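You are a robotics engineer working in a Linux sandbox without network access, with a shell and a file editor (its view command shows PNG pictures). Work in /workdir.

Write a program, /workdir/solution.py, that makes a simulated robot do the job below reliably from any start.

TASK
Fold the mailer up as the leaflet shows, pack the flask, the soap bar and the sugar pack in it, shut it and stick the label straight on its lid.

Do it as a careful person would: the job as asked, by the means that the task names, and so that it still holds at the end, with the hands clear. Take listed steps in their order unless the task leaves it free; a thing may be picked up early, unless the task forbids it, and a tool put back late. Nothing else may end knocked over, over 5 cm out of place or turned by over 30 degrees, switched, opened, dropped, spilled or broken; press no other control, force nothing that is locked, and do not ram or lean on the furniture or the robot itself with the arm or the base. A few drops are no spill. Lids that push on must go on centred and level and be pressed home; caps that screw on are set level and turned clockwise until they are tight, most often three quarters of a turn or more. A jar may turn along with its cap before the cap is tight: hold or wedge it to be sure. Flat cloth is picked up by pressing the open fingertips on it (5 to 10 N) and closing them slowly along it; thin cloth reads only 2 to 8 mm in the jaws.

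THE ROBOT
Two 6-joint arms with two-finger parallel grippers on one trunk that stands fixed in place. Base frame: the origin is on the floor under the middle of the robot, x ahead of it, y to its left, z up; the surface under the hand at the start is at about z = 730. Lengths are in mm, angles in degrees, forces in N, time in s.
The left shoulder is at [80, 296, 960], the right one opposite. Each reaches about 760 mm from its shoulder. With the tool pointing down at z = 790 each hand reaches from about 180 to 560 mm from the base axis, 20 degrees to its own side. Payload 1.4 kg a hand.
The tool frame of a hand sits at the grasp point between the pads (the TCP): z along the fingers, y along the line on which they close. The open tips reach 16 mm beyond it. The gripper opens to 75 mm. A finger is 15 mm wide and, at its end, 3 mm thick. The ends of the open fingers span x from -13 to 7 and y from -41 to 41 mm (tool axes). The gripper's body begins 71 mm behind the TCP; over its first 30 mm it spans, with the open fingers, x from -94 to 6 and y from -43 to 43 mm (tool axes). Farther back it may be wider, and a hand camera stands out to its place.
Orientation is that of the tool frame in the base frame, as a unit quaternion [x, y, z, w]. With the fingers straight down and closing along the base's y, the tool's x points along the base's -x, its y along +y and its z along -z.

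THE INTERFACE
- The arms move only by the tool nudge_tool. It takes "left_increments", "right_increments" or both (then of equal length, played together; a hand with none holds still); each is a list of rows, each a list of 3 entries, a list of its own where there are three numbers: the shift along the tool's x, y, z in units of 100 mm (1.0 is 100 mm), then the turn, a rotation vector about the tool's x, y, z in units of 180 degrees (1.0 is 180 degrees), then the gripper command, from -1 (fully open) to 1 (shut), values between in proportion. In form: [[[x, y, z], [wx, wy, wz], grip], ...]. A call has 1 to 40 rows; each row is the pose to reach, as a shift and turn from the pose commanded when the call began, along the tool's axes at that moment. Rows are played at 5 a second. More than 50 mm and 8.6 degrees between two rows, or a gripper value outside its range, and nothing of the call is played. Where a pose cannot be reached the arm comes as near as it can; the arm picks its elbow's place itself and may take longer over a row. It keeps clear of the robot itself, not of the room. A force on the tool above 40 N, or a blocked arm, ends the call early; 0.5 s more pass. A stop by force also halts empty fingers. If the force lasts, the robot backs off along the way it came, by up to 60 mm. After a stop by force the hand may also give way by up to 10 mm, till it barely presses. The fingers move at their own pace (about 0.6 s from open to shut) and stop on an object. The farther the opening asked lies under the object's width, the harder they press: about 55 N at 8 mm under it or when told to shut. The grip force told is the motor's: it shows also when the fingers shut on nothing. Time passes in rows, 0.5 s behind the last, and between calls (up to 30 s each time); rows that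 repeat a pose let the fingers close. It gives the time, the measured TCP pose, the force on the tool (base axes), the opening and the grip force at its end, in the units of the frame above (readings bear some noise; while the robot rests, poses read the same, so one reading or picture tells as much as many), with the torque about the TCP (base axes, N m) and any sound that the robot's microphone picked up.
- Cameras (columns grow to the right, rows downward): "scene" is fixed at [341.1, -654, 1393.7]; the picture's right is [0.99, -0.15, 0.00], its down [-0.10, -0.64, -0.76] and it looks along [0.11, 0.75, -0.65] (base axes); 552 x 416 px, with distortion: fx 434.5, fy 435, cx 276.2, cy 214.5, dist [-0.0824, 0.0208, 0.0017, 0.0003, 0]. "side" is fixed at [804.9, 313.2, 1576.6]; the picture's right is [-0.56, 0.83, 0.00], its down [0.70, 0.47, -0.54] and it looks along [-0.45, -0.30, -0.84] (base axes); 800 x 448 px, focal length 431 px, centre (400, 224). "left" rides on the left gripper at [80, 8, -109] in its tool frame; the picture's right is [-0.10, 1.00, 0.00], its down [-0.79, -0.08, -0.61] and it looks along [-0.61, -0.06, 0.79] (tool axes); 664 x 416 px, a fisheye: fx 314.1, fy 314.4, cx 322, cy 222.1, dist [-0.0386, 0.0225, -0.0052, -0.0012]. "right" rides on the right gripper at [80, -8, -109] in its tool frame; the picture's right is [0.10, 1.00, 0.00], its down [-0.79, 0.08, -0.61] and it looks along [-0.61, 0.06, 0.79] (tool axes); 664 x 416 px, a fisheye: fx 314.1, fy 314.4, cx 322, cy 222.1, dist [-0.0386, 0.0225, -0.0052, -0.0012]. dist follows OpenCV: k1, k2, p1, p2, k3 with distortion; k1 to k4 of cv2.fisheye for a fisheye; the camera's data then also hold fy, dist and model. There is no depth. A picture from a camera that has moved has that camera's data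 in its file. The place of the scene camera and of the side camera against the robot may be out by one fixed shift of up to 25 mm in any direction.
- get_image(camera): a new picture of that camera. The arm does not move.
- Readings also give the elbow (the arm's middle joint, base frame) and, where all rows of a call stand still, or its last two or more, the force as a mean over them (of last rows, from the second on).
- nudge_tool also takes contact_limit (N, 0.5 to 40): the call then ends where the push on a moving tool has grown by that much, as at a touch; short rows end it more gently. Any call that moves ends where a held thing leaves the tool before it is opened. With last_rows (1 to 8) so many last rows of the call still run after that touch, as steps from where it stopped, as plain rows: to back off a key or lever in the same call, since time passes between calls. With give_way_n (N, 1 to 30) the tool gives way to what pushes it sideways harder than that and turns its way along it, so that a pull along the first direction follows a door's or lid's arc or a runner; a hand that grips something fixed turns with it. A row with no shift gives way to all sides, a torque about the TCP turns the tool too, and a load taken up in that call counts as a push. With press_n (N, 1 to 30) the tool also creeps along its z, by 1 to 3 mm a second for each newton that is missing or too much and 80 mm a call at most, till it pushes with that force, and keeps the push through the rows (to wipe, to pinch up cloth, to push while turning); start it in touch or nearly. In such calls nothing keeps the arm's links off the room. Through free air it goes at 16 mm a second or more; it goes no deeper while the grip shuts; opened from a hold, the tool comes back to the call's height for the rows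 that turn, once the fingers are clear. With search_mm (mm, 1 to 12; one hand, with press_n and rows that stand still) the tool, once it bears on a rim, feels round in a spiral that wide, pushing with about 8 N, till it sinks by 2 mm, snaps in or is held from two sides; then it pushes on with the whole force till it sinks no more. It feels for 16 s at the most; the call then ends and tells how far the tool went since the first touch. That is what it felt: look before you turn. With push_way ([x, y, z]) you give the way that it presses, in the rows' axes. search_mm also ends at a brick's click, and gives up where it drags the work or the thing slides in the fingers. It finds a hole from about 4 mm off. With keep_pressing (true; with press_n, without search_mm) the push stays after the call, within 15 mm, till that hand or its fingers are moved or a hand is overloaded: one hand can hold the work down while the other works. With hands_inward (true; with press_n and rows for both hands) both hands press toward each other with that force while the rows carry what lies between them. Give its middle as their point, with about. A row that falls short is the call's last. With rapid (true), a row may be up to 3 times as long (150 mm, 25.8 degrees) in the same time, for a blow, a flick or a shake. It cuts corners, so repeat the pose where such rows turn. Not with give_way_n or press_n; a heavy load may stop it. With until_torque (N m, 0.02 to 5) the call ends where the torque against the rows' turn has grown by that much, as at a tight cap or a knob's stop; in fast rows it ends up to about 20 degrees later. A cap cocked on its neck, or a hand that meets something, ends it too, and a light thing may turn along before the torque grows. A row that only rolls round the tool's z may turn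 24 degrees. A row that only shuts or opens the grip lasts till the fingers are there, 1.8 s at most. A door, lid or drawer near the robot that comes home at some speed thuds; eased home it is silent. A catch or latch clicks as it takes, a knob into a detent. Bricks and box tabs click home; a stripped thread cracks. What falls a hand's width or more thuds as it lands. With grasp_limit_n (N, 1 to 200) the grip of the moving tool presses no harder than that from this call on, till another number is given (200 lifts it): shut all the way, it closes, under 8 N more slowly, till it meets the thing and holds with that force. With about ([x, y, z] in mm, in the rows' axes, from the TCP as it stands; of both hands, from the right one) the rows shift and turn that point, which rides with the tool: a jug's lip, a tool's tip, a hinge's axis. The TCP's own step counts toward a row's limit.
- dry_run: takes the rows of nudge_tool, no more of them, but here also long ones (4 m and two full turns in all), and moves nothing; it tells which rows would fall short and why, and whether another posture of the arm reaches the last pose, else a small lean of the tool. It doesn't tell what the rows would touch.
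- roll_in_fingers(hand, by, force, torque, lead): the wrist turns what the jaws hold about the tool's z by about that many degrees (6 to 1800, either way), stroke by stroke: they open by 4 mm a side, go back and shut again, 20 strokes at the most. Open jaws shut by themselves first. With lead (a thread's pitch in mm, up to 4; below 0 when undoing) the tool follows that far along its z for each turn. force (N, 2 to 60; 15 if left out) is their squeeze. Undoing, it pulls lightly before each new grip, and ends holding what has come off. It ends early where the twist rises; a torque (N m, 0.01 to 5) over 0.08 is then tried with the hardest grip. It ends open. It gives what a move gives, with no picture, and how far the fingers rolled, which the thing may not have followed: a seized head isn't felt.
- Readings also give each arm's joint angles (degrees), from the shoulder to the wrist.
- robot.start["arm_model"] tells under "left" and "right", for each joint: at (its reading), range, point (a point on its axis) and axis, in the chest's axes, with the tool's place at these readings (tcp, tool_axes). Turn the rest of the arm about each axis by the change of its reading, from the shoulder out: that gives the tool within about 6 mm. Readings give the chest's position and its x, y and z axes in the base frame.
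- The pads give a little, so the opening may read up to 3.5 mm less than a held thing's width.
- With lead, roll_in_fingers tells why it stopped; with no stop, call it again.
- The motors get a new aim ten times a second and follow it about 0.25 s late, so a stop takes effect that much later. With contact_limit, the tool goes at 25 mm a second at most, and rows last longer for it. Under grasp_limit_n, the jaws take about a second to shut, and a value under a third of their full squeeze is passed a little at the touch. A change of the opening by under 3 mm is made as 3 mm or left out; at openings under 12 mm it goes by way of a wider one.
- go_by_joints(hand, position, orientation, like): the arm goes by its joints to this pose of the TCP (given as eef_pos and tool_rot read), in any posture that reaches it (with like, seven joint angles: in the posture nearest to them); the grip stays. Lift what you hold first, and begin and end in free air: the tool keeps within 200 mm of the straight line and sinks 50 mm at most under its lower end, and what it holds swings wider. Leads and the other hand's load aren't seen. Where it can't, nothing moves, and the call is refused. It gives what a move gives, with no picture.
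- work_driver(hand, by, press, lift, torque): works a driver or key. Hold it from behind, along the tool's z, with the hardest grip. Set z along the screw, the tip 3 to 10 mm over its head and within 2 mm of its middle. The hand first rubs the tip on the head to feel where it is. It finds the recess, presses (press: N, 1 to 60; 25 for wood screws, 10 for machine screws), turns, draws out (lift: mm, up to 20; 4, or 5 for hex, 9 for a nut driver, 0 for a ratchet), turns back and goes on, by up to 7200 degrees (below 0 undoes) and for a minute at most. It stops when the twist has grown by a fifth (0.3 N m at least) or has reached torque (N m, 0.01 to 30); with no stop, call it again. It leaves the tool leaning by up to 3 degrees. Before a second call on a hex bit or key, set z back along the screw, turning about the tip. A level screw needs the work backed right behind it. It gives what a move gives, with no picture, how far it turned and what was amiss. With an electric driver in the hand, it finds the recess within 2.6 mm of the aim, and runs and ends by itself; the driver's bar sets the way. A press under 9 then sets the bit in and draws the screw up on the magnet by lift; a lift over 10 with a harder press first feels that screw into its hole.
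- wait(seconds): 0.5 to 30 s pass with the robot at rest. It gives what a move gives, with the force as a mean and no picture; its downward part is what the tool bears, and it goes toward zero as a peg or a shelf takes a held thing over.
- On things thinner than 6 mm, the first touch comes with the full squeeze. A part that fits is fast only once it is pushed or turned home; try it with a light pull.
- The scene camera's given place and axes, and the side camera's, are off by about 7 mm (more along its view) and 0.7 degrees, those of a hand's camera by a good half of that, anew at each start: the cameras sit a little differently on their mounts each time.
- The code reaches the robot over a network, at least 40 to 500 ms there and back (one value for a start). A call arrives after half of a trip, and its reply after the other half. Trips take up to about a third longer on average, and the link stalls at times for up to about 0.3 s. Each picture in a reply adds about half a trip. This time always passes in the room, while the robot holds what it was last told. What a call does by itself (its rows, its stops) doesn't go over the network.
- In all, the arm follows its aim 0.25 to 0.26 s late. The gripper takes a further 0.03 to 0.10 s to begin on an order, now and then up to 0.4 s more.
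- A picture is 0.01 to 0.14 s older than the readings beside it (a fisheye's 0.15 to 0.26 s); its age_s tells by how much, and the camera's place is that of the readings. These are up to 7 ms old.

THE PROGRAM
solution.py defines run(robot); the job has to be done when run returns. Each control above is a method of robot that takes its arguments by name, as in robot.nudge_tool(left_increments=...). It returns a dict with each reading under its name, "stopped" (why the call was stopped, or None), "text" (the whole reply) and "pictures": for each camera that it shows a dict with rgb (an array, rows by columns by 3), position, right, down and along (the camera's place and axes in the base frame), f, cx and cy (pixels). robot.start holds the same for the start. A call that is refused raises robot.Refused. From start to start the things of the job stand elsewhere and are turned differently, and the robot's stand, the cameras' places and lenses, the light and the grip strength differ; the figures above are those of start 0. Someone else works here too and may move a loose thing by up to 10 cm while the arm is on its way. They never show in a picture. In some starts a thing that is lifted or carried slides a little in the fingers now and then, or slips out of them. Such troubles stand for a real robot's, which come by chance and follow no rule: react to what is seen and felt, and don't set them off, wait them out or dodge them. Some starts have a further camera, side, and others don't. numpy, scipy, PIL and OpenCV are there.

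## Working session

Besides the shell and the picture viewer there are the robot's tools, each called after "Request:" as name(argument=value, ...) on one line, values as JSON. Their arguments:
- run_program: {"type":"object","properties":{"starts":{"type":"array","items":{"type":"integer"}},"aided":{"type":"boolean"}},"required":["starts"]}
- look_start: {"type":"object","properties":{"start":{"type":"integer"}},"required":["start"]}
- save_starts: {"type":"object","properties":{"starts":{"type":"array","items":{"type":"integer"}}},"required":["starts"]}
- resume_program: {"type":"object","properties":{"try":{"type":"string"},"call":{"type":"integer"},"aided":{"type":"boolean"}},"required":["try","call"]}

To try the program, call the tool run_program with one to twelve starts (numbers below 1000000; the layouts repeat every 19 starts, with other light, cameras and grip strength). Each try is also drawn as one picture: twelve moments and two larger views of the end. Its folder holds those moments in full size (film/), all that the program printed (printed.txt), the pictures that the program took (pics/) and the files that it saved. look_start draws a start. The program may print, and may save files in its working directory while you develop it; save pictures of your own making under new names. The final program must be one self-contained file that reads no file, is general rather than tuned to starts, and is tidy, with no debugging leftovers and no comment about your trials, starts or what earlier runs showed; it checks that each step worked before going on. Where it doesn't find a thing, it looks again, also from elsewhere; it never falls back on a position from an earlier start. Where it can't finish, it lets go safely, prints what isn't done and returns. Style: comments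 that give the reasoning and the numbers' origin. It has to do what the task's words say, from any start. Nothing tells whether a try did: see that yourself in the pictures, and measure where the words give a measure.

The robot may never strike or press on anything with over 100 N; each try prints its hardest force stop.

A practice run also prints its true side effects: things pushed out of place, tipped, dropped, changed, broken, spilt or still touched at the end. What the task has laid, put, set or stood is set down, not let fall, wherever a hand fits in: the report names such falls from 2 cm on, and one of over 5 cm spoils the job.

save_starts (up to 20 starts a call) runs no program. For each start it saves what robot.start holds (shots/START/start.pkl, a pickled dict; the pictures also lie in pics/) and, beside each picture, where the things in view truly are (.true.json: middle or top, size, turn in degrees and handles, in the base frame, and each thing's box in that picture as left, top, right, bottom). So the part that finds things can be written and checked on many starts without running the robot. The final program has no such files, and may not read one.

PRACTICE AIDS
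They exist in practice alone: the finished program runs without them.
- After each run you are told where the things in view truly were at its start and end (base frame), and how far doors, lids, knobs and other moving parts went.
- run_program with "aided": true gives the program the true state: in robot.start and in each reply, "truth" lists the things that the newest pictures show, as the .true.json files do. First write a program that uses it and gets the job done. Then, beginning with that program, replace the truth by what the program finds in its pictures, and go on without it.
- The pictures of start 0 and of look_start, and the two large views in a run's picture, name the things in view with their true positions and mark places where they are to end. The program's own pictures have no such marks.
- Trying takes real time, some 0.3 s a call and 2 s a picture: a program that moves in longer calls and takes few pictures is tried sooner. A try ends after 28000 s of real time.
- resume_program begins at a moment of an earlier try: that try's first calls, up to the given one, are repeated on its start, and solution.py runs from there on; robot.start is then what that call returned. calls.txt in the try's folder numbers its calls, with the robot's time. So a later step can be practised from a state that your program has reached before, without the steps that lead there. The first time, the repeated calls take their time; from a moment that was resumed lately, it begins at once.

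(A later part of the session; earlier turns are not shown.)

View /workdir/v/ends112.png

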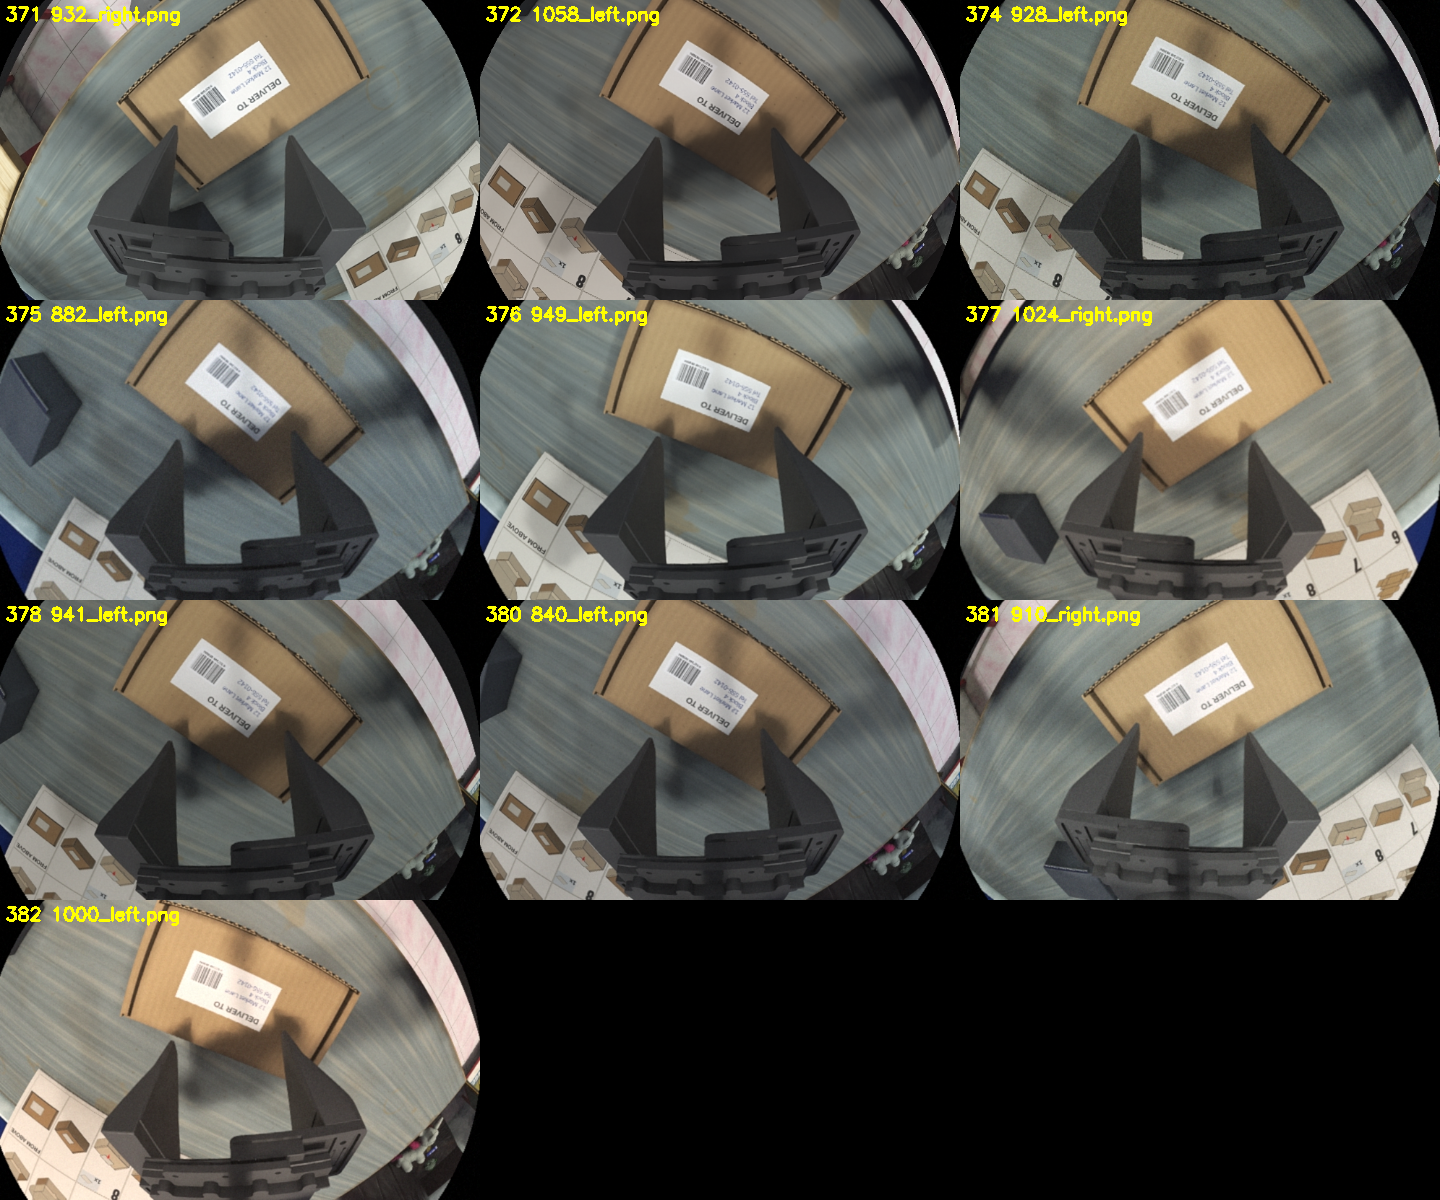

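View /workdir/v/inbox112.png

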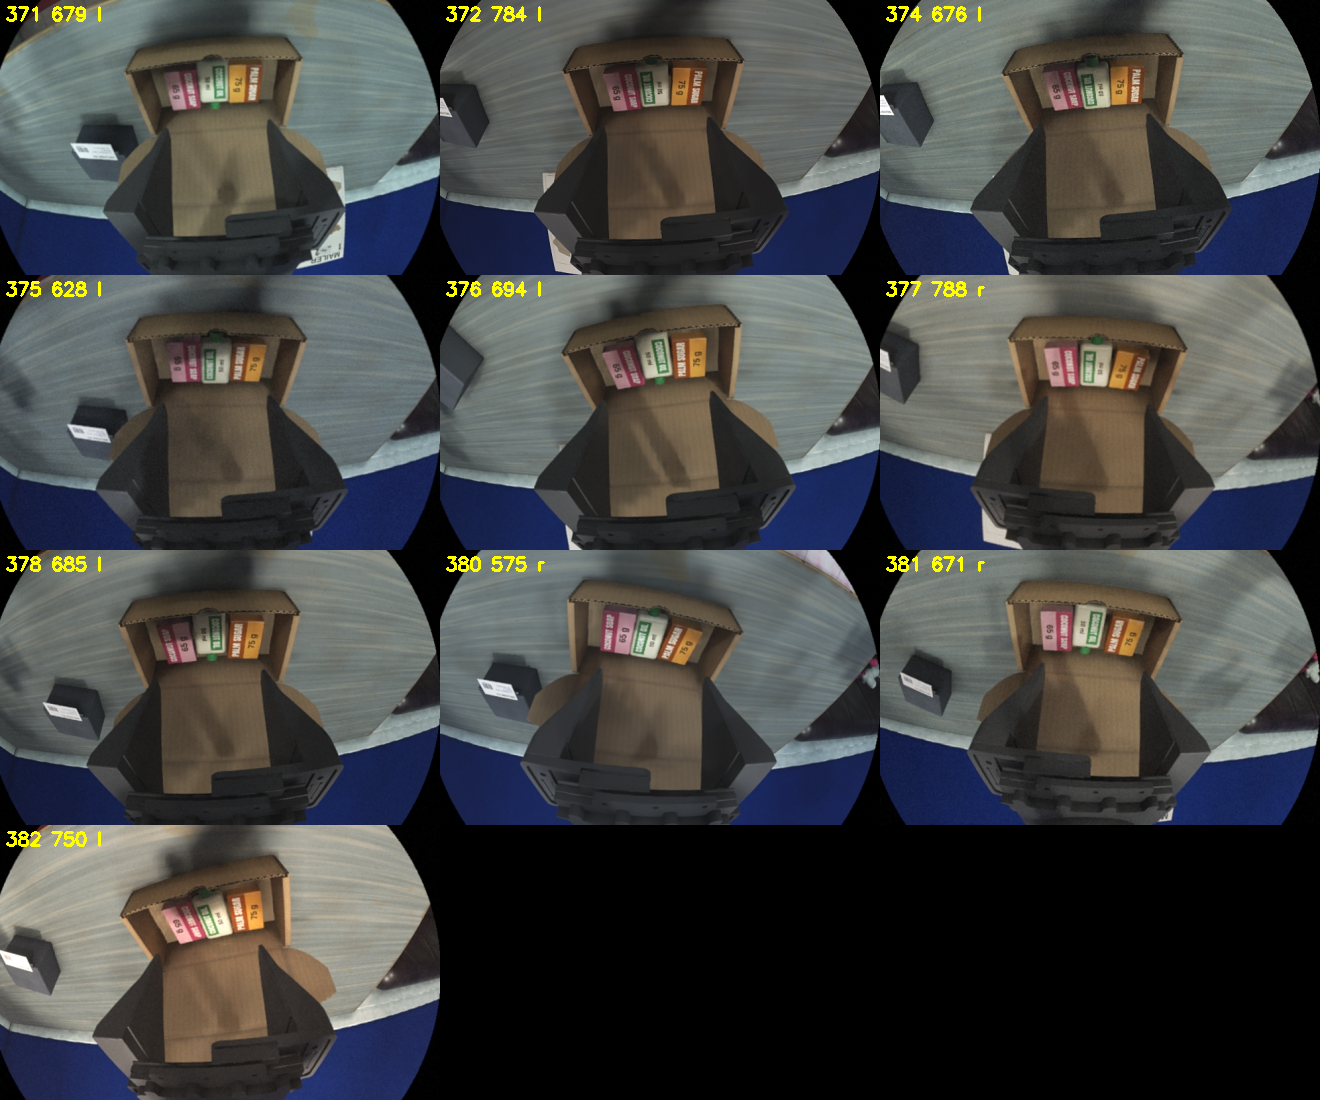

